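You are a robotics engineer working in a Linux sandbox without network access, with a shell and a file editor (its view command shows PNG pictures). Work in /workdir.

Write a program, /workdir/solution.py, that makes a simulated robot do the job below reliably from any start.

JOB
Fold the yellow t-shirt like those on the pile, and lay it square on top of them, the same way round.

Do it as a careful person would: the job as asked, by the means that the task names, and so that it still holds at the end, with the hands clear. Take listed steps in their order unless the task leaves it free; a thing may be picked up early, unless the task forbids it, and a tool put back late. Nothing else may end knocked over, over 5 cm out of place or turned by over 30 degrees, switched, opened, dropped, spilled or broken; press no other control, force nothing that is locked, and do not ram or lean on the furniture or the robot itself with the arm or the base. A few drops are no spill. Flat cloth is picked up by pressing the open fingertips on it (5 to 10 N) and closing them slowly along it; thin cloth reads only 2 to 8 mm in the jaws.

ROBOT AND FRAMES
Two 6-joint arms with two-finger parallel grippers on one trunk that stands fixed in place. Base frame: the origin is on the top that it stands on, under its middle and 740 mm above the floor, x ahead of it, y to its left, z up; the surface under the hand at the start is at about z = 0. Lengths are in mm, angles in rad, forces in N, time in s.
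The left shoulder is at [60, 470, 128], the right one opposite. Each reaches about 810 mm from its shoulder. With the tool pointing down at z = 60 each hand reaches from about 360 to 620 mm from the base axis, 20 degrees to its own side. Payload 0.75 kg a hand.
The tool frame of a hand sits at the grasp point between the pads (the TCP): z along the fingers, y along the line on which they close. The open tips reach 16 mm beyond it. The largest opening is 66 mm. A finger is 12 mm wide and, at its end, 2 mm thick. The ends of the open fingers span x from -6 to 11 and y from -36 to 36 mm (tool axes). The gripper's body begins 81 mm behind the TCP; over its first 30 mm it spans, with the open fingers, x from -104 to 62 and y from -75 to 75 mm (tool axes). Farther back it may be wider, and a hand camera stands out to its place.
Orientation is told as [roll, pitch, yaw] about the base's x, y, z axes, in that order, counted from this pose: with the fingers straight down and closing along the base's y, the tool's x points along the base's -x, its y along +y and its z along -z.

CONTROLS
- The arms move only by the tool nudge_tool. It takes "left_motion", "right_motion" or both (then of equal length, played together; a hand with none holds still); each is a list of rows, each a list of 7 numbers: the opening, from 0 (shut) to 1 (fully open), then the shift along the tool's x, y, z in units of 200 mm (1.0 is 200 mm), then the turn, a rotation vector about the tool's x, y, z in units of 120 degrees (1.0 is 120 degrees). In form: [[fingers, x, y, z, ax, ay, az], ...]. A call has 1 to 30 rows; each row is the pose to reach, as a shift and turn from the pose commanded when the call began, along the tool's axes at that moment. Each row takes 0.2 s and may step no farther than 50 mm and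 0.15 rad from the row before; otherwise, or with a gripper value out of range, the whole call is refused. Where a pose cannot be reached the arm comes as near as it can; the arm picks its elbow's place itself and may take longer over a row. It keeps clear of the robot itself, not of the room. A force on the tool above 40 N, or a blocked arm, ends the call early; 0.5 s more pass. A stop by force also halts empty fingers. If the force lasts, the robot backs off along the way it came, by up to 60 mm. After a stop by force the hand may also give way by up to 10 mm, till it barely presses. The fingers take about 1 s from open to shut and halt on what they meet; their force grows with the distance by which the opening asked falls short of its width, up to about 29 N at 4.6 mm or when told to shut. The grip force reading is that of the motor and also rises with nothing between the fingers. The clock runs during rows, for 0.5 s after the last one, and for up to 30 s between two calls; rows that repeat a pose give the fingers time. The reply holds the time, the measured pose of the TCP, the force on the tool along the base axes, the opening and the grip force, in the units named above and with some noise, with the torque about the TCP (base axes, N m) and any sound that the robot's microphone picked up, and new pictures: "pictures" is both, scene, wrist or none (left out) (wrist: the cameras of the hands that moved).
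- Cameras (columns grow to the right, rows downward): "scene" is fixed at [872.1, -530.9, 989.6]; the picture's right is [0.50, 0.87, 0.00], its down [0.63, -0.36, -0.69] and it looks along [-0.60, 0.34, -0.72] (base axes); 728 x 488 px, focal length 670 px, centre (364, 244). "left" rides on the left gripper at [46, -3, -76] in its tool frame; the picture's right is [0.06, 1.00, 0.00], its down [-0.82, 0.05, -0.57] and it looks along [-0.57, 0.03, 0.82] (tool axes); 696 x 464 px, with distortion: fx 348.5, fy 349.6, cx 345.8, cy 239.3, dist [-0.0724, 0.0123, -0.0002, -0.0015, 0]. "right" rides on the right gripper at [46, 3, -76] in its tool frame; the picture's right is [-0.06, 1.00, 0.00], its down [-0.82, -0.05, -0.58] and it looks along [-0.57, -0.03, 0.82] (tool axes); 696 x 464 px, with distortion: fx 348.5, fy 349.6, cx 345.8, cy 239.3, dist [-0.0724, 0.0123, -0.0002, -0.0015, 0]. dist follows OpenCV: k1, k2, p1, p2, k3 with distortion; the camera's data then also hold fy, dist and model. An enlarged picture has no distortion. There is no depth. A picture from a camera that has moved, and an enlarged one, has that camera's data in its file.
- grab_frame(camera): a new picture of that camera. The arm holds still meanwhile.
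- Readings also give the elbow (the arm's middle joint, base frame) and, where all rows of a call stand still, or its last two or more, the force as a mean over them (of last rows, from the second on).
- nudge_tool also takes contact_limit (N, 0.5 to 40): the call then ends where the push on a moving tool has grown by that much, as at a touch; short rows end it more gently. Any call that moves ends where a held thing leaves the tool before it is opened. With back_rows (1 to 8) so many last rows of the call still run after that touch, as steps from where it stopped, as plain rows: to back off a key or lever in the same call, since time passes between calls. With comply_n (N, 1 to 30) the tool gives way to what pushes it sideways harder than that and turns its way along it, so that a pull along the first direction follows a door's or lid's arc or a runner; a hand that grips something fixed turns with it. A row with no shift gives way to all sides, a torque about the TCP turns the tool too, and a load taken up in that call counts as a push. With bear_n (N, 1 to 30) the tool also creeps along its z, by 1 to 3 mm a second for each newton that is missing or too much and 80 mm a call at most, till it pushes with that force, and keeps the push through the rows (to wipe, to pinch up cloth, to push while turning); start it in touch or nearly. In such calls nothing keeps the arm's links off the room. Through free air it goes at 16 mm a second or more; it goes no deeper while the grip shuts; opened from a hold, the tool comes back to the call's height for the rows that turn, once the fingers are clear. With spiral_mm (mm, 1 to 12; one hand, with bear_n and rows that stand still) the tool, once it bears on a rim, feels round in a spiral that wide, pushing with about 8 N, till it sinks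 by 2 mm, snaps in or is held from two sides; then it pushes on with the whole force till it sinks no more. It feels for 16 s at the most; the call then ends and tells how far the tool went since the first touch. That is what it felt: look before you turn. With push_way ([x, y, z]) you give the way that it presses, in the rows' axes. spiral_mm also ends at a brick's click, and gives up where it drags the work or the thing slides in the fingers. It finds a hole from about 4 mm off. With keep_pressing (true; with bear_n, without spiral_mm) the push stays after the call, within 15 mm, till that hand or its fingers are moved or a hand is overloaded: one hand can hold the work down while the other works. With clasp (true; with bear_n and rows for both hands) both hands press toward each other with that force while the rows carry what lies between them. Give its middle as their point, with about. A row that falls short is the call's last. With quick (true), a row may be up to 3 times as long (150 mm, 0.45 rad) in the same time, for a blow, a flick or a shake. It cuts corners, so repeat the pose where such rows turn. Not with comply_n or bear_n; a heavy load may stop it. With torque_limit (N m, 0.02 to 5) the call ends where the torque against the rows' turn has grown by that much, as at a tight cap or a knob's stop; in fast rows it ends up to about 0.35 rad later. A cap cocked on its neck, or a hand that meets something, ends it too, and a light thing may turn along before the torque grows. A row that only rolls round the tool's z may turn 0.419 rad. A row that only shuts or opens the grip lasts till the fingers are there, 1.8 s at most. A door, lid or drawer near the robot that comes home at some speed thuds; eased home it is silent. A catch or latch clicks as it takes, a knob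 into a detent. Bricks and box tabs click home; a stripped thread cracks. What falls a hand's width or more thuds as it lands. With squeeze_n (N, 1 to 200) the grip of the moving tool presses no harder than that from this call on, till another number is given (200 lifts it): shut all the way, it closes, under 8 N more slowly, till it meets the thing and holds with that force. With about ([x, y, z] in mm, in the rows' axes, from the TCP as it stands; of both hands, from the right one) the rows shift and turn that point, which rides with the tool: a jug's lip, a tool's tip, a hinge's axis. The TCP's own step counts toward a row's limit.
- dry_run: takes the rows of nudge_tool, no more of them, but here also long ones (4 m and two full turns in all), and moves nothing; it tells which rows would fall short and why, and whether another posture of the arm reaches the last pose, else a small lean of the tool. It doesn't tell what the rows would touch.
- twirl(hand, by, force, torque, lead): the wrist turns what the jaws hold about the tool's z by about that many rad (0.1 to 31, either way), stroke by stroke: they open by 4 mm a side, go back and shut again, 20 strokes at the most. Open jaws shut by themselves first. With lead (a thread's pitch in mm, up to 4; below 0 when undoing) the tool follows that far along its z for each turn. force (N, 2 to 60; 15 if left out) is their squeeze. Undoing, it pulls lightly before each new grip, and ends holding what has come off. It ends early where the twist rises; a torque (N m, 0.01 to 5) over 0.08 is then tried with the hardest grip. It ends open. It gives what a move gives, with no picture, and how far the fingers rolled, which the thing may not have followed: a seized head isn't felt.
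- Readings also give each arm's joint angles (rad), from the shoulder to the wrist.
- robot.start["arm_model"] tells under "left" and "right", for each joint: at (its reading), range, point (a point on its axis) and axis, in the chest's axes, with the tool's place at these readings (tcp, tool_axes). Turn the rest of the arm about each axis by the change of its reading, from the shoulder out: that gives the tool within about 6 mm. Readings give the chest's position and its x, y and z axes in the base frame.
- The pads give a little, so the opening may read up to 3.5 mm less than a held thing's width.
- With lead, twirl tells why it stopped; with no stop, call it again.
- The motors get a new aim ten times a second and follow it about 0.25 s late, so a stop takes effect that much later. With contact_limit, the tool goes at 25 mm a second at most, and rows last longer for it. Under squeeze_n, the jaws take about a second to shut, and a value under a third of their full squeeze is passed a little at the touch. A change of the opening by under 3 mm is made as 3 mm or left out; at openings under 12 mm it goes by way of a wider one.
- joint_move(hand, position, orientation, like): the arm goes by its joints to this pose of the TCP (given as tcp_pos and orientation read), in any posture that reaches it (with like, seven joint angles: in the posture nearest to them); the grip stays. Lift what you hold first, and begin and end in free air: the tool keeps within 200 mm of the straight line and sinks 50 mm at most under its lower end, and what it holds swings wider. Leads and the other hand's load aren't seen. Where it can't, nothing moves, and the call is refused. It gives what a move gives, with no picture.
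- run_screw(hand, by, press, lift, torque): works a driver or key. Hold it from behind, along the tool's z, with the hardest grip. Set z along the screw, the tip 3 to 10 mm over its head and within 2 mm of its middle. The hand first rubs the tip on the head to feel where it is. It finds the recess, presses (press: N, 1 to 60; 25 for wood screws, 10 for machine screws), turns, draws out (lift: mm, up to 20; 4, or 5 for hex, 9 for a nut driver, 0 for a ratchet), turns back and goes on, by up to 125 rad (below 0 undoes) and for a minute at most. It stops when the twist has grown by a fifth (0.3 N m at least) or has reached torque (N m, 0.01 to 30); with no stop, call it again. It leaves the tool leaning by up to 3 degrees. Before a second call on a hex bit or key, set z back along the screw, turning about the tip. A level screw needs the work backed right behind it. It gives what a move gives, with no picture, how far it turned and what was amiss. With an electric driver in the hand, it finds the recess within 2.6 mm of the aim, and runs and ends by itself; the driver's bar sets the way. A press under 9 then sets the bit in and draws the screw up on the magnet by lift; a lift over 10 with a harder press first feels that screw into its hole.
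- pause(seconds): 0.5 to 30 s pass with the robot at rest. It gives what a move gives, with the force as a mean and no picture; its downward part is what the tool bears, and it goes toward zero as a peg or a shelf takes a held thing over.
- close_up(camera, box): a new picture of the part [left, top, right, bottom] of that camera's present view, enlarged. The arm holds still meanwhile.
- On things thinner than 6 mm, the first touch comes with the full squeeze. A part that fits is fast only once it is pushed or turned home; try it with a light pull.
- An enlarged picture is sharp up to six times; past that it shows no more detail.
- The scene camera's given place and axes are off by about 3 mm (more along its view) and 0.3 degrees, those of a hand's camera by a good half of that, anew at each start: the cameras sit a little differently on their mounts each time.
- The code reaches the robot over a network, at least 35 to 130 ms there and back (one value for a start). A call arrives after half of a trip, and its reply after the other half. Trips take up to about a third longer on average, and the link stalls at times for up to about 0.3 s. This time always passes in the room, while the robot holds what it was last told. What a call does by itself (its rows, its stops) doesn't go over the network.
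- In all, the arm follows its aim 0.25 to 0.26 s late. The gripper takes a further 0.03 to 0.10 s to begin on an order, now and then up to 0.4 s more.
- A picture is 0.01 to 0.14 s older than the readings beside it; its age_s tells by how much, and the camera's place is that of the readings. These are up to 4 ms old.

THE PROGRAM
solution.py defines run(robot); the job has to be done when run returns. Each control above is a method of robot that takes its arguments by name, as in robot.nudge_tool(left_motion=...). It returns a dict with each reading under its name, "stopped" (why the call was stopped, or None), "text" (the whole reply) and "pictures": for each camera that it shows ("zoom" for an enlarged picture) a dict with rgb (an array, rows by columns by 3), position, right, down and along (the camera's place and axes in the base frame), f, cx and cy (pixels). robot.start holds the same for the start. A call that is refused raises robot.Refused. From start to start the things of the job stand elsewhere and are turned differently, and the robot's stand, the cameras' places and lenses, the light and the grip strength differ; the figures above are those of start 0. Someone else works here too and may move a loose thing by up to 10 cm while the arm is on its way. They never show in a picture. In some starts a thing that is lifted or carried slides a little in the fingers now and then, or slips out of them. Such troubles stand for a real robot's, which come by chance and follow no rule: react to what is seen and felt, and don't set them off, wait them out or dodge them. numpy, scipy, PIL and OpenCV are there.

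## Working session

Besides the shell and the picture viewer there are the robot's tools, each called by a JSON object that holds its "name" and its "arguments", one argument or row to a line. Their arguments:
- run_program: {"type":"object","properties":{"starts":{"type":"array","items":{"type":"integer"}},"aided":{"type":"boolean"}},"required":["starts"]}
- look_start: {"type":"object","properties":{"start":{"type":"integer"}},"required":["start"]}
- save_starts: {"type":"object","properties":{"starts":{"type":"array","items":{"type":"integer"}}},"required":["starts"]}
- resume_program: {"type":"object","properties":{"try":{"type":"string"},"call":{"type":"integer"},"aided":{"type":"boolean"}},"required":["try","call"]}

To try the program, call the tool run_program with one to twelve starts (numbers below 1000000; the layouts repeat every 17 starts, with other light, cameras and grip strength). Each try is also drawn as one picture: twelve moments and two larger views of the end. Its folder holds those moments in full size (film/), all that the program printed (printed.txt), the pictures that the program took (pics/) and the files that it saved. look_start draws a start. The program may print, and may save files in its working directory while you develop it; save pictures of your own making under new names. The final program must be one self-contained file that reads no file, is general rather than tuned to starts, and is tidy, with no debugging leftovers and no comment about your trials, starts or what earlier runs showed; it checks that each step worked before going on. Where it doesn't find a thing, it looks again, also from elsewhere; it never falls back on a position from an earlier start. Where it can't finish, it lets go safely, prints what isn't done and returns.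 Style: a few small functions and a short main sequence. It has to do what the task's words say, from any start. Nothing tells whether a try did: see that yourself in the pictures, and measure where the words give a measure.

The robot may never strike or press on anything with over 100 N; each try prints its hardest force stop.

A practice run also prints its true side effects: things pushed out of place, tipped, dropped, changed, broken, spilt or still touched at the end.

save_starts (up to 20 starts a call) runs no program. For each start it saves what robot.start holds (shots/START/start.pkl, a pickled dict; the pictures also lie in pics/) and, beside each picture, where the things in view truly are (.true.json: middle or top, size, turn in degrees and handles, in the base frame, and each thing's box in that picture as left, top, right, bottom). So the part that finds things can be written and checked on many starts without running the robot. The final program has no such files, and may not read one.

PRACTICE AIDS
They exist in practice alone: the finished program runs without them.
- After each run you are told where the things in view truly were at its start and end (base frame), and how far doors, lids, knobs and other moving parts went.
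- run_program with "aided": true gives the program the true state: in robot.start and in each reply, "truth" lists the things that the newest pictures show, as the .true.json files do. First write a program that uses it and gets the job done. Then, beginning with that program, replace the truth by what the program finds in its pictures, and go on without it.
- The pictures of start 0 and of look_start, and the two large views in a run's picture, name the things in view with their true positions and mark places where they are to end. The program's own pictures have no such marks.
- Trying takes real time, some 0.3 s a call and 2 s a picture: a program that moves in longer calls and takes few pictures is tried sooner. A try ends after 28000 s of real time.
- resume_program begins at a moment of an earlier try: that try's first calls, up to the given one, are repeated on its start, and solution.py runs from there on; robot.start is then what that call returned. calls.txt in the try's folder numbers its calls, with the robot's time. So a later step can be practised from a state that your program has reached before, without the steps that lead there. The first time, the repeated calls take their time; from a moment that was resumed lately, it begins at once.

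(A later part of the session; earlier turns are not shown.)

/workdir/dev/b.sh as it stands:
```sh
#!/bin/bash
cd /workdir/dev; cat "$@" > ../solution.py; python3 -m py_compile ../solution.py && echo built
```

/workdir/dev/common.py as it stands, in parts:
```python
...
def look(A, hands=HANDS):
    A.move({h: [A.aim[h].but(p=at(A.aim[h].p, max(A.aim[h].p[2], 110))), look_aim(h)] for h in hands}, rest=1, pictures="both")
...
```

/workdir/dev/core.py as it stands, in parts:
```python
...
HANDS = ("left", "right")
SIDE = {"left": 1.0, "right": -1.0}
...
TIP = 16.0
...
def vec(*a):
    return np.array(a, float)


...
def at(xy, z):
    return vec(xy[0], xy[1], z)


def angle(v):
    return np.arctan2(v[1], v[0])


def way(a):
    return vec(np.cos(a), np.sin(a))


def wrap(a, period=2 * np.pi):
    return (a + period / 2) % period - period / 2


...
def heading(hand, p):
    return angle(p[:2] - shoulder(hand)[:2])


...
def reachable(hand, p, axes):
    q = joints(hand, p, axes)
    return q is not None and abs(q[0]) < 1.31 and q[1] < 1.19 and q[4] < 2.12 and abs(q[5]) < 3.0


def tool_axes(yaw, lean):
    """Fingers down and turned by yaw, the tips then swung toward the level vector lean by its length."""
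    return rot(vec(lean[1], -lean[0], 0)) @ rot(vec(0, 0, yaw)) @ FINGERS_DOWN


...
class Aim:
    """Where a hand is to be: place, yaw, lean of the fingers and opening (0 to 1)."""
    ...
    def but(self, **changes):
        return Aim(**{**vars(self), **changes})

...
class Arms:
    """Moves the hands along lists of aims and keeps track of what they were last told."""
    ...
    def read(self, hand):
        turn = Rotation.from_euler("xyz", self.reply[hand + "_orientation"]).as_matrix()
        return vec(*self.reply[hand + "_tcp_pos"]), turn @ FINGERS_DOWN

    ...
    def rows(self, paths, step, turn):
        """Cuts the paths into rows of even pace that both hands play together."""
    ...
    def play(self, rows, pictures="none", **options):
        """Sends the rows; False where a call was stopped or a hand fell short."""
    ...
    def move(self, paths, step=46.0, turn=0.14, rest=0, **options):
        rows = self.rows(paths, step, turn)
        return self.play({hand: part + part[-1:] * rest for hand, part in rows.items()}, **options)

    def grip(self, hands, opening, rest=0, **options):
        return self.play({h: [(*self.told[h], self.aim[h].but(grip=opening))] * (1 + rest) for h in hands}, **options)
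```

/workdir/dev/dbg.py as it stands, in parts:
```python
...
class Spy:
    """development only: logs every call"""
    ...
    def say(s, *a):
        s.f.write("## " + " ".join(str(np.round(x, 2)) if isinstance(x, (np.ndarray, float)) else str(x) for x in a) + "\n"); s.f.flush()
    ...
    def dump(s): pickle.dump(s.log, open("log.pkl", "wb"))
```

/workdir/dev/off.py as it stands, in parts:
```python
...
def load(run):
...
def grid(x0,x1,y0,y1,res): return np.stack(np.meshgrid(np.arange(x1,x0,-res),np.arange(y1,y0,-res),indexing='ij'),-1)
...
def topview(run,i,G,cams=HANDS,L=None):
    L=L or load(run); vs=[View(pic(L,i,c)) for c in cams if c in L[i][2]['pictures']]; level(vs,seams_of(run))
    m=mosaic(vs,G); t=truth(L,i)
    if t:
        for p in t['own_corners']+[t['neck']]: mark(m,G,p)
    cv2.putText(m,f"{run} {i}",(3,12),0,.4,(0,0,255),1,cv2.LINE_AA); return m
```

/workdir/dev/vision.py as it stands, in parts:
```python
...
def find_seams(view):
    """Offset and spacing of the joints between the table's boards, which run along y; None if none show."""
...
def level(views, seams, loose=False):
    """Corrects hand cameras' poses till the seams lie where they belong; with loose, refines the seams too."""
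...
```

View /tmp/m.png

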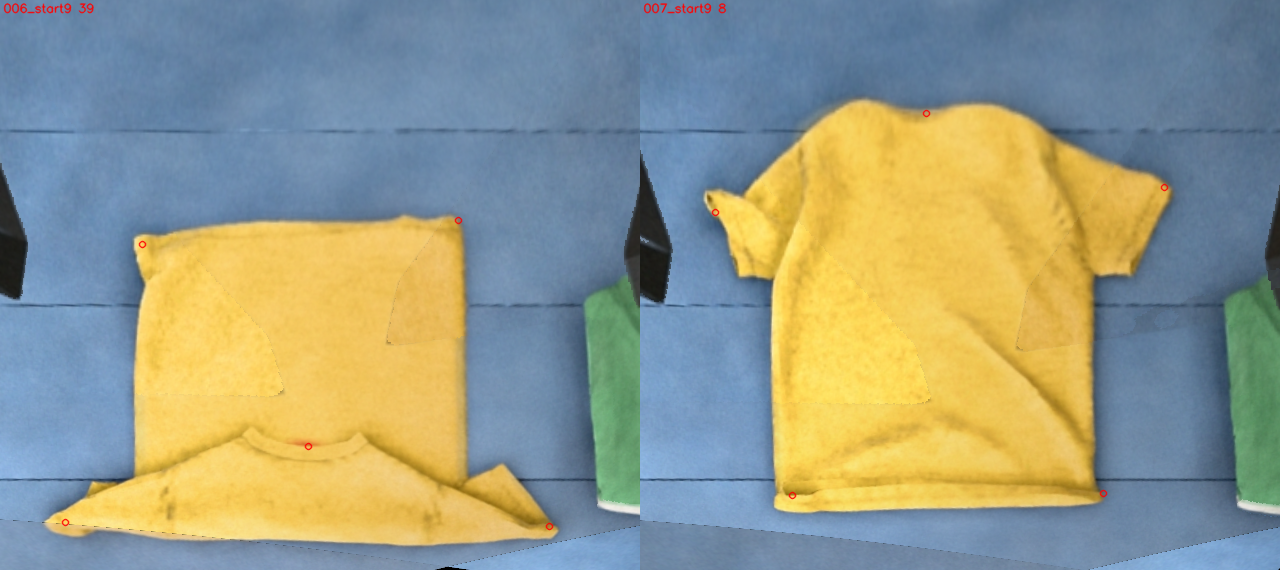

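```bash
cd /workdir/dev
cat >> common.py <<'EOF'
def reach_aim(h, p, want, opening):
    """closing direction as near to `want` as the reach allows"""
    best = None
    for off in np.arange(-1.5, 1.51, 0.1):
        yaw = heading(h, p) + wrap(angle(want) + off - np.pi / 2 - heading(h, p), np.pi)
        for t in np.arange(0, 0.9, 0.05):
            if all(reachable(h, at(p, z), tool_axes(yaw, t * way(yaw))) for z in (10, 50)):
                c = abs(off) + 1.5 * t
                if best is None or c < best[0]: best = (c, Aim(at(p, TIP), yaw, t * way(yaw), opening))
                break
    return best[1]
def pinch2(A, aims, force=7):
    A.move({h: [a.but(p=at(a.p, 110)), a.but(p=at(a.p, 50))] for h, a in aims.items()}, pictures="wrist")
    for h in aims: A.told[h] = (A.read(h)[0] - vec(0, 0, 3), A.told[h][1])
    A.move({h: [a.but(p=at(a.p, 20))] for h, a in aims.items()})
    A.play({h: [(*A.told[h], A.aim[h])] * 2 for h in aims}, bear_n=force)
    A.grip(aims, 0.0, pictures="wrist")
    for h in aims:
        A.told[h] = (A.read(h)[0] - vec(0, 0, 6), A.told[h][1]); A.aim[h] = A.aim[h].but(p=A.told[h][0])
def arc(A, h, end, z_end, height, n=7):
    a = A.aim[h]; out = []
    for t in np.arange(1, n + 1) / n:
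        s = (1 - np.cos(np.pi * t)) / 2 * 0.5 + 0.5 * t
        out.append(a.but(p=at(a.p[:2] + s * (end - a.p[:2]), a.p[2] + t * (z_end - a.p[2]) + height * np.sin(np.pi * t) ** 0.8 * (t < 1))))
    return out
EOF
cat > e6.py <<'EOF'
def run(robot):
    S = Spy(robot); A = Arms(S)
    try:
        yc = 42
        for s, sleeve, hem in ((1, vec(492, 248), vec(232, 192)), (-1, vec(500, -160), vec(236, -106))):
            own, other = HANDS[::s]; line = yc + s * 92
            aims = {own: reach_aim(own, sleeve, vec(0, 1), 0.6), other: reach_aim(other, hem, vec(0, 1), 0.6)}
            S.say(*[vars(a) for a in aims.values()])
            pinch2(A, aims)
            paths = {}
            for h, p in ((own, sleeve), (other, hem)):
                d = abs(p[1] - line); paths[h] = arc(A, h, vec(p[0], line - s * (d - 10)), 30, 0.75 * d)
            A.move(paths, step=25, pictures="scene")
            A.grip(HANDS, 0.5); look(A)
        ends = {h: vec(235, yc + SIDE[h] * 70) for h in HANDS}
        pinch2(A, {h: reach_aim(h, ends[h], vec(1, 0), 0.7) for h in HANDS})
        A.move({h: arc(A, h, vec(575, ends[h][1]), 36, 130) for h in HANDS}, step=30, pictures="both")
        A.grip(HANDS, 0.5); look(A)
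    finally: S.dump()
EOF
./b.sh core.py dbg.py common.py e6.py
```

```text
built
```

{"name": "resume_program", "arguments": {
  "try": "007_start9",
  "call": 48,
  "aided": true
}}

```text
start 9: the program ran to its end; ended at 202 s after 21 calls; force stops 2, the hardest at 48 N; side effects: none; picture: runs/008_start9/film.png
truly, at the start (base frame, mm): yellow t-shirt middle [260.0, 65.0, 22.0], its own corners (two of the hem, then the upper outer ends) [[217.0, 30.0, 3.0], [263.0, 72.0, 2.0], [308.0, 14.0, 1.0], [189.0, 166.0, 2.0]], the middle of its top edge [296.0, 111.0, 2.0], 22% lying open; folded green t-shirt middle [321.0, -335.0, 31.0], turned -89.0 degrees; folded white t-shirt middle [320.0, -343.0, 10.0], turned -91.0 degrees
truly, at the end (base frame, mm): yellow t-shirt middle [400.0, 30.0, 10.0], its own corners (two of the hem, then the upper outer ends) [[209.0, -29.0, 28.0], [223.0, 68.0, 36.0], [509.0, 8.0, 18.0], [520.0, 36.0, 40.0]], the middle of its top edge [598.0, 46.0, 2.0], 44% lying open; folded green t-shirt middle [321.0, -335.0, 31.0], turned -89.0 degrees; folded white t-shirt middle [320.0, -343.0, 10.0], turned -91.0 degrees
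```

```bash
rm -f /tmp/m.png; cd /workdir/runs; grep -v "^      Y" 008_start9/log.txt | cut -c1-220; cat >> ../dev/off.py <<'EOF'
def looks(L): return [i for i,(n,kw,r) in enumerate(L) if 'right' in r.get('pictures',{}) and 'left' in r['pictures'] and i and abs(r['right_tcp_pos'][2]-410)<15 and abs(r['right_tcp_pos'][0]-200)<15]
def sheet(ims,cols,out='/tmp/m.png'):
    ims=list(ims)
    while len(ims)%cols: ims.append(ims[0]*0)
    cv2.imwrite(out,np.vstack([np.hstack(ims[i:i+cols]) for i in range(0,len(ims),cols)]))
EOF
python3 - <<'EOF'
exec(open('/workdir/dev/off.py').read())
G=grid(170,680,-220,300,1.2); L=load('008_start9')
sheet([topview('008_start9',i,G,L=L) for i in looks(L)],3)
EOF
```

```text
0 start t=146.4 w=0
## {'p': array([492., 248.,  16.]), 'yaw': np.float64(1.3877787807814457e-15), 'lean': array([0., 0.]), 'grip': 0.6} {'p': array([232., 192.,  16.]), 'yaw': np.float64(1.4000000000000026), 'lean': array([0.08498357, 0.49
1 nudge t=149.5 w=5 | l11 [493, 245, 55] F[1, 0, 2] g39.3/0 | r11 [234, 191, 51] F[0, 2, 3] g40.8/0 pictures=wrist
2 nudge t=150.6 w=9 | l1 [493, 247, 24] F[1, 0, 3] g39.3/0 | r1 [233, 192, 23] F[-2, -6, 2] g37.8/0
3 nudge t=152.4 w=24 | l2 [494, 247, 19] F[0, 0, 8] g39.3/0 | r2 [232, 196, 22] F[-3, -9, 4] g37.5/0 bear_n=7
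4 nudge t=158.1 w=62 | l1 [493, 245, 19] F[-1, 0, 7] g3.6/8 | r1 [232, 198, 22] F[2, 9, 8] g3.3/33 pictures=wrist
5 nudge t=161.2 w=85 | l12 [490, 37, 29] F[-8, 9, 0] g3.0/5 | r12 [231, 85, 28] F[2, 9, 2] g3.3/33 pictures=scene
6 nudge t=163.5 w=99 | l1 [490, 36, 29] F[-10, 9, 0] g33.0/0 | r1 [231, 86, 29] F[1, 2, 0] g33.3/0
7 nudge t=166.8 w=117 | l13 [200, 199, 408] F[2, -3, 4] g65.7/0 | r13 [200, -200, 405] F[0, 0, -4] g66.0/0 pictures=both
## {'p': array([ 500., -160.,   16.]), 'yaw': np.float64(1.3322676295501878e-15), 'lean': array([0., 0.]), 'grip': 0.6} {'p': array([ 236., -106.,   16.]), 'yaw': np.float64(-0.5999999999999994), 'lean': array([ 0.123800
8 nudge t=169.9 w=123 | l11 [239, -103, 51] F[1, -3, 2] g41.1/0 | r11 [500, -162, 54] F[-2, -2, 1] g41.1/0 pictures=wrist
9 nudge t=170.8 w=125 | l1 [236, -106, 24] F[-1, -2, 3] g41.1/0 | r1 [501, -160, 24] F[1, 2, 2] g41.1/0
10 nudge t=172.4 w=133 | l2 [236, -108, 17] F[2, -8, 9] g38.4/1 | r2 [502, -160, 18] F[1, 0, 3] g41.1/0 bear_n=7
11 nudge t=178.0 w=167 | l1 [239, -107, 17] F[2, -6, 7] g3.0/14 | r1 [500, -158, 18] F[-2, -1, 4] g3.6/33 pictures=wrist
12 nudge t=181.2 w=193 | l12 [232, -3, 25] F[3, -9, 0] g3.0/13 | r12 [498, 47, 33] F[-3, -4, 1] g3.6/33 pictures=scene
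13 nudge t=182.4 w=203 | l1 [232, -2, 25] F[1, -3, -1] g33.0/0 | r1 [498, 49, 30] F[-6, -6, 1] g33.3/0
14 nudge t=186.0 w=223 | l14 [197, 197, 410] F[0, -2, -2] g66.0/0 | r14 [201, -203, 410] F[2, 3, 4] g66.0/0 pictures=both
15 nudge t=189.0 w=228 | l12 [266, 154, 142] F[0, 1, -3] g47.1/0 | r12 [276, -79, 137] F[3, 4, -2] g46.2/0 pictures=wrist !! stops so far: 1, the hardest at 48 N / stopped in row 12 (right hand): the force on the tool pa
16 nudge t=190.6 w=230 | l4 [282, 157, 56] F[1, -1, -4] g47.1/0 | r4 [293, -78, 50] F[2, 1, -3] g46.2/0 !! stops so far: 2, the hardest at 48 N / stopped in row 4 (right hand): the force on the tool passed its limit at 4
17 nudge t=191.7 w=232 | l2 [283, 155, 56] F[2, -3, 1] g47.1/0 | r2 [295, -77, 50] F[2, 4, -1] g46.2/0 bear_n=7 !! stops so far: 2, the hardest at 48 N
18 nudge t=193.2 w=235 | l1 [283, 155, 56] F[-2, 1, -1] g0.0/24 | r1 [295, -77, 50] F[1, 3, 0] g0.0/20 pictures=wrist !! stops so far: 2, the hardest at 48 N
19 nudge t=197.0 w=240 | l15 [581, 121, 41] F[-10, 9, -2] g0.0/24 | r15 [580, -35, 54] F[-10, -10, 4] g0.0/20 pictures=both !! stops so far: 2, the hardest at 48 N
20 nudge t=198.3 w=247 | l1 [582, 121, 41] F[-6, 6, -2] g33.0/0 | r1 [581, -34, 53] F[-8, -7, 3] g33.0/0 !! stops so far: 2, the hardest at 48 N
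21 nudge t=202.0 w=262 | l15 [193, 198, 407] F[1, 0, -2] g66.0/0 | r15 [195, -201, 407] F[3, 5, 6] g65.7/0 pictures=both !! stops so far: 2, the hardest at 48 N
```

View /tmp/m.png

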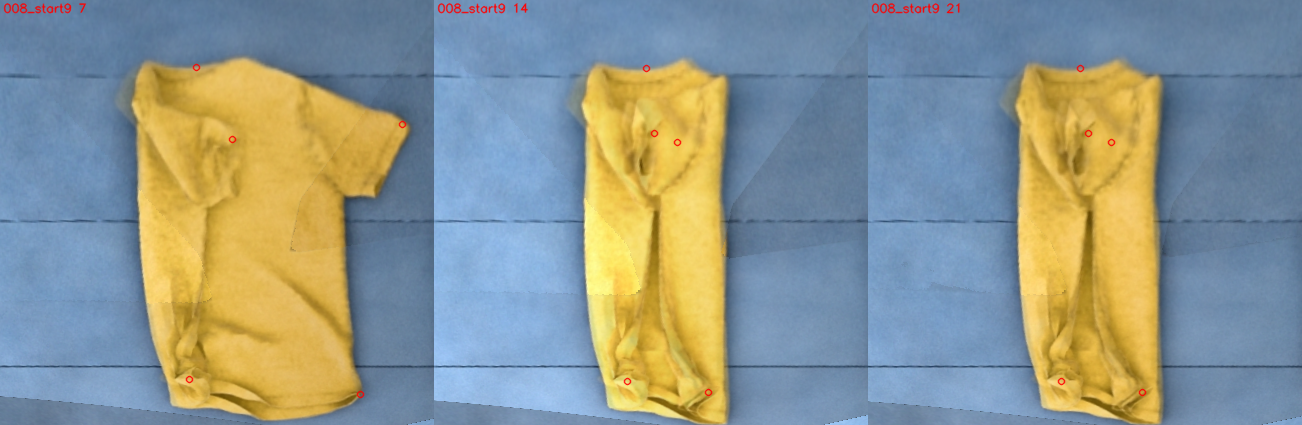

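```bash
cd /workdir; ls; ls dev; cat dev/b.sh; cat dev/core.py
```

```text
__pycache__
dev
pics
runs
shots
solution.py
start0
b.sh
common.py
core.py
dbg.py
e1.py
e2.py
e3.py
e4.py
e5.py
e6.py
lib0.py
mont.py
off.py
t1.py
tops.py
vis0.py
vision.py
#!/bin/bash
cd /workdir/dev; cat "$@" > ../solution.py; python3 -m py_compile ../solution.py && echo built
import cv2
import numpy as np
from scipy import ndimage, optimize
from scipy.spatial.transform import Rotation

HANDS = ("left", "right")
SIDE = {"left": 1.0, "right": -1.0}
FINGERS_DOWN = np.diag([-1.0, 1.0, -1.0])
UPPER_ARM, FOREARM, TOOL = 305.9, 300.0, 200.0
TIP = 16.0
JAW = 66.0


def vec(*a):
    return np.array(a, float)


def unit(v):
    return np.asarray(v, float) / (np.linalg.norm(v) + 1e-9)


def rot(v):
    return Rotation.from_rotvec(v).as_matrix()


def rotvec(m):
    return Rotation.from_matrix(m).as_rotvec()


def at(xy, z):
    return vec(xy[0], xy[1], z)


def angle(v):
    return np.arctan2(v[1], v[0])


def way(a):
    return vec(np.cos(a), np.sin(a))


def wrap(a, period=2 * np.pi):
    return (a + period / 2) % period - period / 2


def shoulder(hand):
    return vec(60, 470 * SIDE[hand], 128)


def heading(hand, p):
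    return angle(p[:2] - shoulder(hand)[:2])


def joints(hand, p, axes):
    """Joint angles for a tool pose, or None where the wrist is out of reach."""
    w = p - TOOL * axes[:, 2] - shoulder(hand)
    span = np.linalg.norm(w)
    if not 170 < span < 598:
        return None
    bend = np.arccos((span ** 2 - UPPER_ARM ** 2 - FOREARM ** 2) / (2 * UPPER_ARM * FOREARM))
    lean = np.arctan2(np.hypot(w[0], w[1]), w[2]) - np.arctan2(FOREARM * np.sin(bend), UPPER_ARM + FOREARM * np.cos(bend))
    m = (rot(vec(0, 0, angle(w))) @ rot(vec(0, lean + bend, 0))).T @ axes
    return vec(angle(w), lean - 0.197, bend + 0.197, np.arctan2(m[1, 2], m[0, 2]),
               np.arccos(np.clip(m[2, 2], -1, 1)), np.arctan2(m[2, 1], -m[2, 0]))


def reachable(hand, p, axes):
    q = joints(hand, p, axes)
    return q is not None and abs(q[0]) < 1.31 and q[1] < 1.19 and q[4] < 2.12 and abs(q[5]) < 3.0


def tool_axes(yaw, lean):
    """Fingers down and turned by yaw, the tips then swung toward the level vector lean by its length."""
    return rot(vec(lean[1], -lean[0], 0)) @ rot(vec(0, 0, yaw)) @ FINGERS_DOWN


def eased(hand, p, yaw, lean):
    """The asked lean, with as little outward lean added as brings p within reach."""
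    out = way(heading(hand, p))

    def fits(extra):
        q = joints(hand, p, tool_axes(yaw, lean + extra * out))
        return q is not None and q[4] < 2.1

    if fits(0):
        return lean
    high = next((t for t in np.arange(0.1, 2.3, 0.1) if fits(t)), None)
    if high is None:
        d = p - shoulder(hand)
        return out * np.arctan2(np.hypot(d[0], d[1]), -d[2])
    low = high - 0.1
    for _ in range(5):
        mid = (low + high) / 2
        low, high = (low, mid) if fits(mid) else (mid, high)
    return lean + high * out


class Aim:
    """Where a hand is to be: place, yaw, lean of the fingers and opening (0 to 1)."""

    def __init__(self, p, yaw, lean=(0, 0), grip=0.0):
        self.p, self.yaw, self.lean, self.grip = np.array(p, float), yaw, np.array(lean, float), grip

    def but(self, **changes):
        return Aim(**{**vars(self), **changes})

    def toward(self, other, t):
        return Aim(**{k: v + t * (vars(other)[k] - v) for k, v in vars(self).items()})

    def pose(self, hand):
        return self.p, tool_axes(self.yaw, eased(hand, self.p, self.yaw, self.lean))


class Arms:
    """Moves the hands along lists of aims and keeps track of what they were last told."""

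    def __init__(self, robot):
        self.robot, self.reply = robot, robot.start
        self.aim, self.told = {}, {}
        for hand in HANDS:
            self.resync(hand, 1.0 if self.gap(hand) > 15 else 0.0)

    def gap(self, hand):
        return self.reply[hand + "_finger_gap"]

    def read(self, hand):
        turn = Rotation.from_euler("xyz", self.reply[hand + "_orientation"]).as_matrix()
        return vec(*self.reply[hand + "_tcp_pos"]), turn @ FINGERS_DOWN

    def resync(self, hand, grip):
        p, axes = self.told[hand] = self.read(hand)
        lean = unit(axes[:2, 2]) * np.arccos(np.clip(-axes[2, 2], -1, 1))
        upright = rot(vec(-lean[1], lean[0], 0)) @ axes
        yaw = heading(hand, p) + wrap(angle(-upright[:, 0]) - heading(hand, p))
        self.aim[hand] = Aim(p, yaw, lean, grip)

    def rows(self, paths, step, turn):
        """Cuts the paths into rows of even pace that both hands play together."""
        legs = max(len(path) for path in paths.values())
        dense = {hand: [(*self.told[hand], self.aim[hand])] for hand in paths}
        for k in range(legs):
            ends = {h: (dense[h][-1][2], path[min(k, len(path) - 1)]) for h, path in paths.items()}
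            n = int(max(np.linalg.norm(b.p - a.p) / 6 + (abs(b.yaw - a.yaw) + np.linalg.norm(b.lean - a.lean)) / 0.03 for a, b in ends.values())) + 1
            for hand, (a, b) in ends.items():
                dense[hand] += [(*c.pose(hand), c) for c in (a.toward(b, t) for t in np.arange(1, n + 1) / n)]
        cost = np.max([[max(np.linalg.norm(b[0] - a[0]) / step, np.linalg.norm(rotvec(a[1].T @ b[1])) / turn, 1e-4)
                        for a, b in zip(d, d[1:])] for d in dense.values()], axis=0)
        clock = np.r_[0, np.cumsum(cost)]
        count = int(np.ceil(clock[-1]))
        rows = {hand: [] for hand in paths}
        for s in np.interp(np.arange(1, count + 1) * clock[-1] / count, clock, np.arange(len(clock))):
            i = min(int(s), len(clock) - 2)
            for hand, d in dense.items():
                (p, axes, a), (q, later, b), t = d[i], d[i + 1], s - i
                rows[hand].append((p + t * (q - p), axes @ rot(t * rotvec(axes.T @ later)), a.toward(b, t)))
        return rows

    def play(self, rows, pictures="none", **options):
        """Sends the rows; False where a call was stopped or a hand fell short."""
        count = len(next(iter(rows.values())))
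        for i in range(0, count, 30):
            motions = {}
            for hand, part in rows.items():
                p0, axes0 = self.told[hand]
                motions[hand + "_motion"] = [
                    [float(np.clip(a.grip, 0, 1)), *map(float, axes0.T @ (p - p0) / 200), *map(float, rotvec(axes0.T @ axes) / np.radians(120))]
                    for p, axes, a in part[i:i + 30]]
            self.reply = self.robot.nudge_tool(**motions, pictures=pictures if i + 30 >= count else "none", **options)
            cut = bool(self.reply["stopped"]) or "out of reach" in self.reply["text"]
            for hand, part in rows.items():
                p, axes, self.aim[hand] = part[i:i + 30][-1]
                if cut:
                    self.resync(hand, self.aim[hand].grip)
                else:
                    self.told[hand] = (p + 0.3 * (self.read(hand)[0] - p), axes)
            if cut:
                return False
        return True

    def move(self, paths, step=46.0, turn=0.14, rest=0, **options):
        rows = self.rows(paths, step, turn)
        return self.play({hand: part + part[-1:] * rest for hand, part in rows.items()}, **options)

    def grip(self, hands, opening, rest=0, **options):
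        return self.play({h: [(*self.told[h], self.aim[h].but(grip=opening))] * (1 + rest) for h in hands}, **options)
```

```bash
cd /workdir/dev; cat vision.py; cat dbg.py; cat common.py
```

```text
CELL = 2.0
GRID = np.stack(np.meshgrid(np.arange(40, 800, CELL), np.arange(-700, 660, CELL), indexing="ij"), -1)
YELLOW, RED, GREEN, TABLE, DARK = 1, 2, 3, 4, 5


def disc(radius):
    return cv2.getStructuringElement(cv2.MORPH_ELLIPSE, (2 * int(radius) + 1,) * 2)


def colours(rgb):
    """A colour class for each pixel (0: none of them)."""
    hue, sat, val = cv2.split(cv2.cvtColor(cv2.GaussianBlur(rgb, (0, 0), 0.7), cv2.COLOR_RGB2HSV))
    kind = np.zeros(hue.shape, np.uint8)
    kind[(hue > 90) & (hue < 125) & (sat > 35)] = TABLE
    kind[(hue > 48) & (hue < 86) & (sat > 55)] = GREEN
    kind[(hue > 13) & (hue < 35) & (sat > 85)] = YELLOW
    kind[((hue < 12) | (hue > 170)) & (sat > 110) & (val > 90)] = RED
    kind[val < 50] = DARK
    return kind


class View:
    """A picture with its camera."""

    def __init__(self, picture):
        self.rgb = np.ascontiguousarray(picture["rgb"], np.uint8)
        self.place = np.array(picture["position"], float)
        self.axes = np.array([picture["right"], picture["down"], picture["along"]], float).T
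        self.lens = np.array([[picture["f"], 0, picture["cx"]], [0, picture.get("fy", picture["f"]), picture["cy"]], [0, 0, 1]])
        self.dist = np.array(picture.get("dist", np.zeros(5)), float)
        self.kind = colours(self.rgb)
        self.slip = np.eye(3)

    def rays(self, pixels):
        flat = cv2.undistortPoints(np.asarray(pixels, float).reshape(-1, 1, 2), self.lens, self.dist)[:, 0]
        return np.c_[flat, np.ones(len(flat))] @ self.axes.T

    def ground(self, pixels, z=0.0):
        return land(self.place, self.rays(pixels), z)

    def pixels(self, points):
        d = (points - self.place) @ self.axes
        depth = np.maximum(d[..., 2], 1)
        x, y = d[..., 0] / depth, d[..., 1] / depth
        k1, k2, p1, p2, k3 = self.dist
        r2 = x * x + y * y
        s = 1 + r2 * (k1 + r2 * (k2 + r2 * k3))
        u = self.lens[0, 0] * (x * s + 2 * p1 * x * y + p2 * (r2 + 2 * x * x)) + self.lens[0, 2]
        v = self.lens[1, 1] * (y * s + 2 * p2 * x * y + p1 * (r2 + 2 * y * y)) + self.lens[1, 2]
        return np.where(r2 < 2.5, u, -9).astype(np.float32), v.astype(np.float32)

    def plan(self, image, z, grid=GRID, how=cv2.INTER_NEAREST):
        """The image as seen from straight above, all of it taken to lie at height z."""
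        return cv2.remap(image, *self.pixels(np.dstack([grid, np.full(grid.shape[:2], z)])), how)

    def seam_pixels(self):
        top = cv2.erode(cv2.morphologyEx((self.kind == TABLE).astype(np.uint8), cv2.MORPH_CLOSE, disc(2)), disc(5))
        grey = cv2.GaussianBlur(self.rgb[..., 2].astype(np.float32), (0, 0), 0.7)
        dip = cv2.morphologyEx(grey, cv2.MORPH_BLACKHAT, disc(3)) / (cv2.blur(grey, (15, 15)) + 1)
        rows, columns = np.nonzero((dip > 0.09) & (top > 0))
        return np.c_[columns, rows][::1 + len(rows) // 1500].astype(float)


def land(place, rays, z=0.0):
    return place[:2] + rays[:, :2] * ((z - place[2]) / np.minimum(rays[:, 2], -1e-3))[:, None]


def find_seams(view):
    """Offset and spacing of the joints between the table's boards, which run along y; None if none show."""
    pixels = view.seam_pixels()
    if len(pixels) < 60:
        return None
    x = view.ground(pixels)[:, 0]
    x = x[(x > 0) & (x < 700)]
    found = []
    for pitch in np.arange(100, 300, 0.5):
        count = np.bincount((x % pitch / pitch * 100).astype(int), minlength=100)
        count = ndimage.gaussian_filter1d(count * 1.0, 300 / pitch, mode="wrap") / pitch
        found.append((count.max(), (count.argmax() + 0.5) * pitch / 100, pitch))
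    return vec(*max(found)[1:])


def seam_rays(view):
    pixels = view.seam_pixels()
    if not len(pixels):
        return np.zeros((0, 3))
    rays = view.rays(pixels)
    rays /= np.linalg.norm(rays, axis=1)[:, None]
    return rays[rays[:, 2] < -0.45]


def seam_misfit(view, rays, fix, seams):
    turned = rays @ rot(fix[:3]).T
    return wrap(land(view.place + fix[3:], turned)[:, 0] - seams[0], seams[1]) * turned[:, 2] ** 2


def level(views, seams, loose=False):
    """Corrects hand cameras' poses till the seams lie where they belong; with loose, refines the seams too."""
    seen = [(v, r) for v, r in ((v, seam_rays(v)) for v in views) if len(r) > 60]
    if seams is None or not seen:
        return seams
    spread = vec(0.06, 0.06, 0.06, 4, 4, 4)
    slack = vec(6, 2.5) if loose else vec(1e-3, 1e-3)

    def lines(x):
        pitch = seams[1] + slack[1] * x[-1]
        return vec(seams[0] + slack[0] * x[-2] - round((400 - seams[0]) / seams[1]) * (pitch - seams[1]), pitch)

    def cost(x, scale):
        fits = [np.tanh(seam_misfit(v, r, fix * spread, lines(x)) / scale) * np.sqrt(600 / len(r))
                for (v, r), fix in zip(seen, x[:-2].reshape(-1, 6))]
        return np.concatenate(fits + [x])

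    steps = np.arange(-2.1, 2.2, 0.3) + 0.01
    x = np.concatenate([min((vec(0, b, c, 0, 0, 0) for b in steps for c in steps),
                            key=lambda f: np.sum(np.tanh(seam_misfit(v, r, f * spread, seams) / 10) ** 2) * 100 / len(r) + f @ f)
                        for v, r in seen] + [np.zeros(2)])
    for scale in (10, 4, 1.5):
        x = optimize.least_squares(cost, x, args=(scale,), max_nfev=15).x
    for (view, rays), fix in zip(seen, x[:-2].reshape(-1, 6) * spread):
        view.fit = (fix, np.mean(np.abs(seam_misfit(view, rays, fix, lines(x))) < 2))
        if view.fit[1] > 0.6:
            view.slip = rot(fix[:3])
            view.axes, view.place = view.slip @ view.axes, view.place + fix[3:]
    return lines(x)
import pickle, time
class Spy:
    """development only: logs every call"""
    def __init__(s, robot):
        s._r = robot; s.start = robot.start; s.Refused = robot.Refused; s.n = 0; s.log = []; s.f = open("log.txt", "w"); s.t0 = time.time(); s.last = robot.start
        s.rec("start", {}, robot.start)
    def say(s, *a):
        s.f.write("## " + " ".join(str(np.round(x, 2)) if isinstance(x, (np.ndarray, float)) else str(x) for x in a) + "\n"); s.f.flush()
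    def yellow(s):
        for _, _, r in s.log[::-1]:
            for t in r.get("truth", []):
                if "yellow" in t["name"]: return t
    def rec(s, name, kw, r):
        s.log.append((name, kw, {k: ({c: {a: b for a, b in p.items() if a != "rgb"} for c, p in v.items()} if k == "pictures" else v) for k, v in r.items()}))
        t = f"{s.n} {name[:5]} t={r.get('time_s', 0):.1f} w={time.time() - s.t0:.0f}"
        for h in HANDS:
            if h + "_motion" in kw: t += f" | {h[0]}{len(kw[h + '_motion'])} {np.round(r[h + '_tcp_pos']).astype(int).tolist()} F{np.round(r[h + '_wrist_force']).astype(int).tolist()} g{r[h + '_finger_gap']}/{r[h + '_grasp_force']:.0f}"
        t += "".join(f" {k}={v}" for k, v in kw.items() if not k.endswith("motion") and v != "none")
        ex = [l for l in r["text"].split("\n") if not l.startswith(("time_s", "left_", "right_", "chest", "left joints", "right joints"))]
        if ex and name != "close_up": t += " !! " + " / ".join(ex)[:260]
        for y in r.get("truth", []):
            if "yellow" in y["name"] and "own_corners" in y: t += f"\n      Y {np.array(y['own_corners'] + [y['neck']], int).tolist()} open {y['lies_open']} top {y['top_z']:.0f}"
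        s.f.write(t + "\n"); s.f.flush()
    def __getattr__(s, name):
        fn = getattr(s._r, name)
        def call(**kw):
            r = fn(**kw); s.n += 1; s.rec(name, kw, r); return r
        return call
    def dump(s): pickle.dump(s.log, open("log.pkl", "wb"))
def look_aim(h): return Aim(vec(200, 200 * SIDE[h], 410), -0.25 * SIDE[h], grip=1.0)
def look(A, hands=HANDS):
    A.move({h: [A.aim[h].but(p=at(A.aim[h].p, max(A.aim[h].p[2], 110))), look_aim(h)] for h in hands}, rest=1, pictures="both")
def pinch_aim(h, p, close_dir, opening):
    yaw = heading(h, p) + wrap(angle(close_dir) - np.pi / 2 - heading(h, p), np.pi)
    for t in np.arange(0, 1.0, 0.05):
        a = Aim(at(p, TIP), yaw, t * way(yaw), opening)
        if all(reachable(h, at(p, z), tool_axes(a.yaw, a.lean)) for z in (10, 60)): return a
    return a
def pinch(A, aims, slow=False):
    A.move({h: [a.but(p=at(a.p, 110)), a.but(p=at(a.p, 45))] for h, a in aims.items()}, pictures="wrist")
    for h in aims: A.told[h] = (A.read(h)[0] - vec(0, 0, 3), A.told[h][1])
    A.move({h: [a.but(p=at(a.p, 20))] for h, a in aims.items()})
    A.play({h: [(*A.told[h], A.aim[h])] * 3 for h in aims}, bear_n=7)
    if slow: A.grip(aims, 0.0, rest=1, bear_n=7, pictures="wrist")
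    else: A.play({h: [(*A.told[h], A.aim[h].but(grip=g)) for g in (*np.linspace(A.aim[h].grip, .22, 5)[1:], 0, 0)] for h in aims}, pictures="wrist")
    for h in aims:
        A.told[h] = (A.read(h)[0] - vec(0, 0, 6), A.told[h][1]); A.aim[h] = A.aim[h].but(p=A.told[h][0])
def up(A, h, z): return A.aim[h].but(p=at(A.aim[h].p, z))
def shape(S):
    y = S.yellow(); K = np.array(y["own_corners"])[:, :2]
    hem, sl = K[:2][np.argsort(-K[:2, 1])], K[2:][np.argsort(-K[2:, 1])]
    across = unit(hem[0] - hem[1]); neck = vec(*y["neck"])[:2]
    along = vec(across[1], -across[0]); along *= np.sign(along @ (neck - hem.mean(0)))
    return dict(zip(HANDS, hem)), dict(zip(HANDS, sl)), neck, across, along
def reach_aim(h, p, want, opening):
    """closing direction as near to `want` as the reach allows"""
    best = None
    for off in np.arange(-1.5, 1.51, 0.1):
        yaw = heading(h, p) + wrap(angle(want) + off - np.pi / 2 - heading(h, p), np.pi)
        for t in np.arange(0, 0.9, 0.05):
            if all(reachable(h, at(p, z), tool_axes(yaw, t * way(yaw))) for z in (10, 50)):
                c = abs(off) + 1.5 * t
                if best is None or c < best[0]: best = (c, Aim(at(p, TIP), yaw, t * way(yaw), opening))
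                break
    return best[1]
def pinch2(A, aims, force=7):
    A.move({h: [a.but(p=at(a.p, 110)), a.but(p=at(a.p, 50))] for h, a in aims.items()}, pictures="wrist")
    for h in aims: A.told[h] = (A.read(h)[0] - vec(0, 0, 3), A.told[h][1])
    A.move({h: [a.but(p=at(a.p, 20))] for h, a in aims.items()})
    A.play({h: [(*A.told[h], A.aim[h])] * 2 for h in aims}, bear_n=force)
    A.grip(aims, 0.0, pictures="wrist")
    for h in aims:
        A.told[h] = (A.read(h)[0] - vec(0, 0, 6), A.told[h][1]); A.aim[h] = A.aim[h].but(p=A.told[h][0])
def arc(A, h, end, z_end, height, n=7):
    a = A.aim[h]; out = []
    for t in np.arange(1, n + 1) / n:
        s = (1 - np.cos(np.pi * t)) / 2 * 0.5 + 0.5 * t
        out.append(a.but(p=at(a.p[:2] + s * (end - a.p[:2]), a.p[2] + t * (z_end - a.p[2]) + height * np.sin(np.pi * t) ** 0.8 * (t < 1))))
    return out
```

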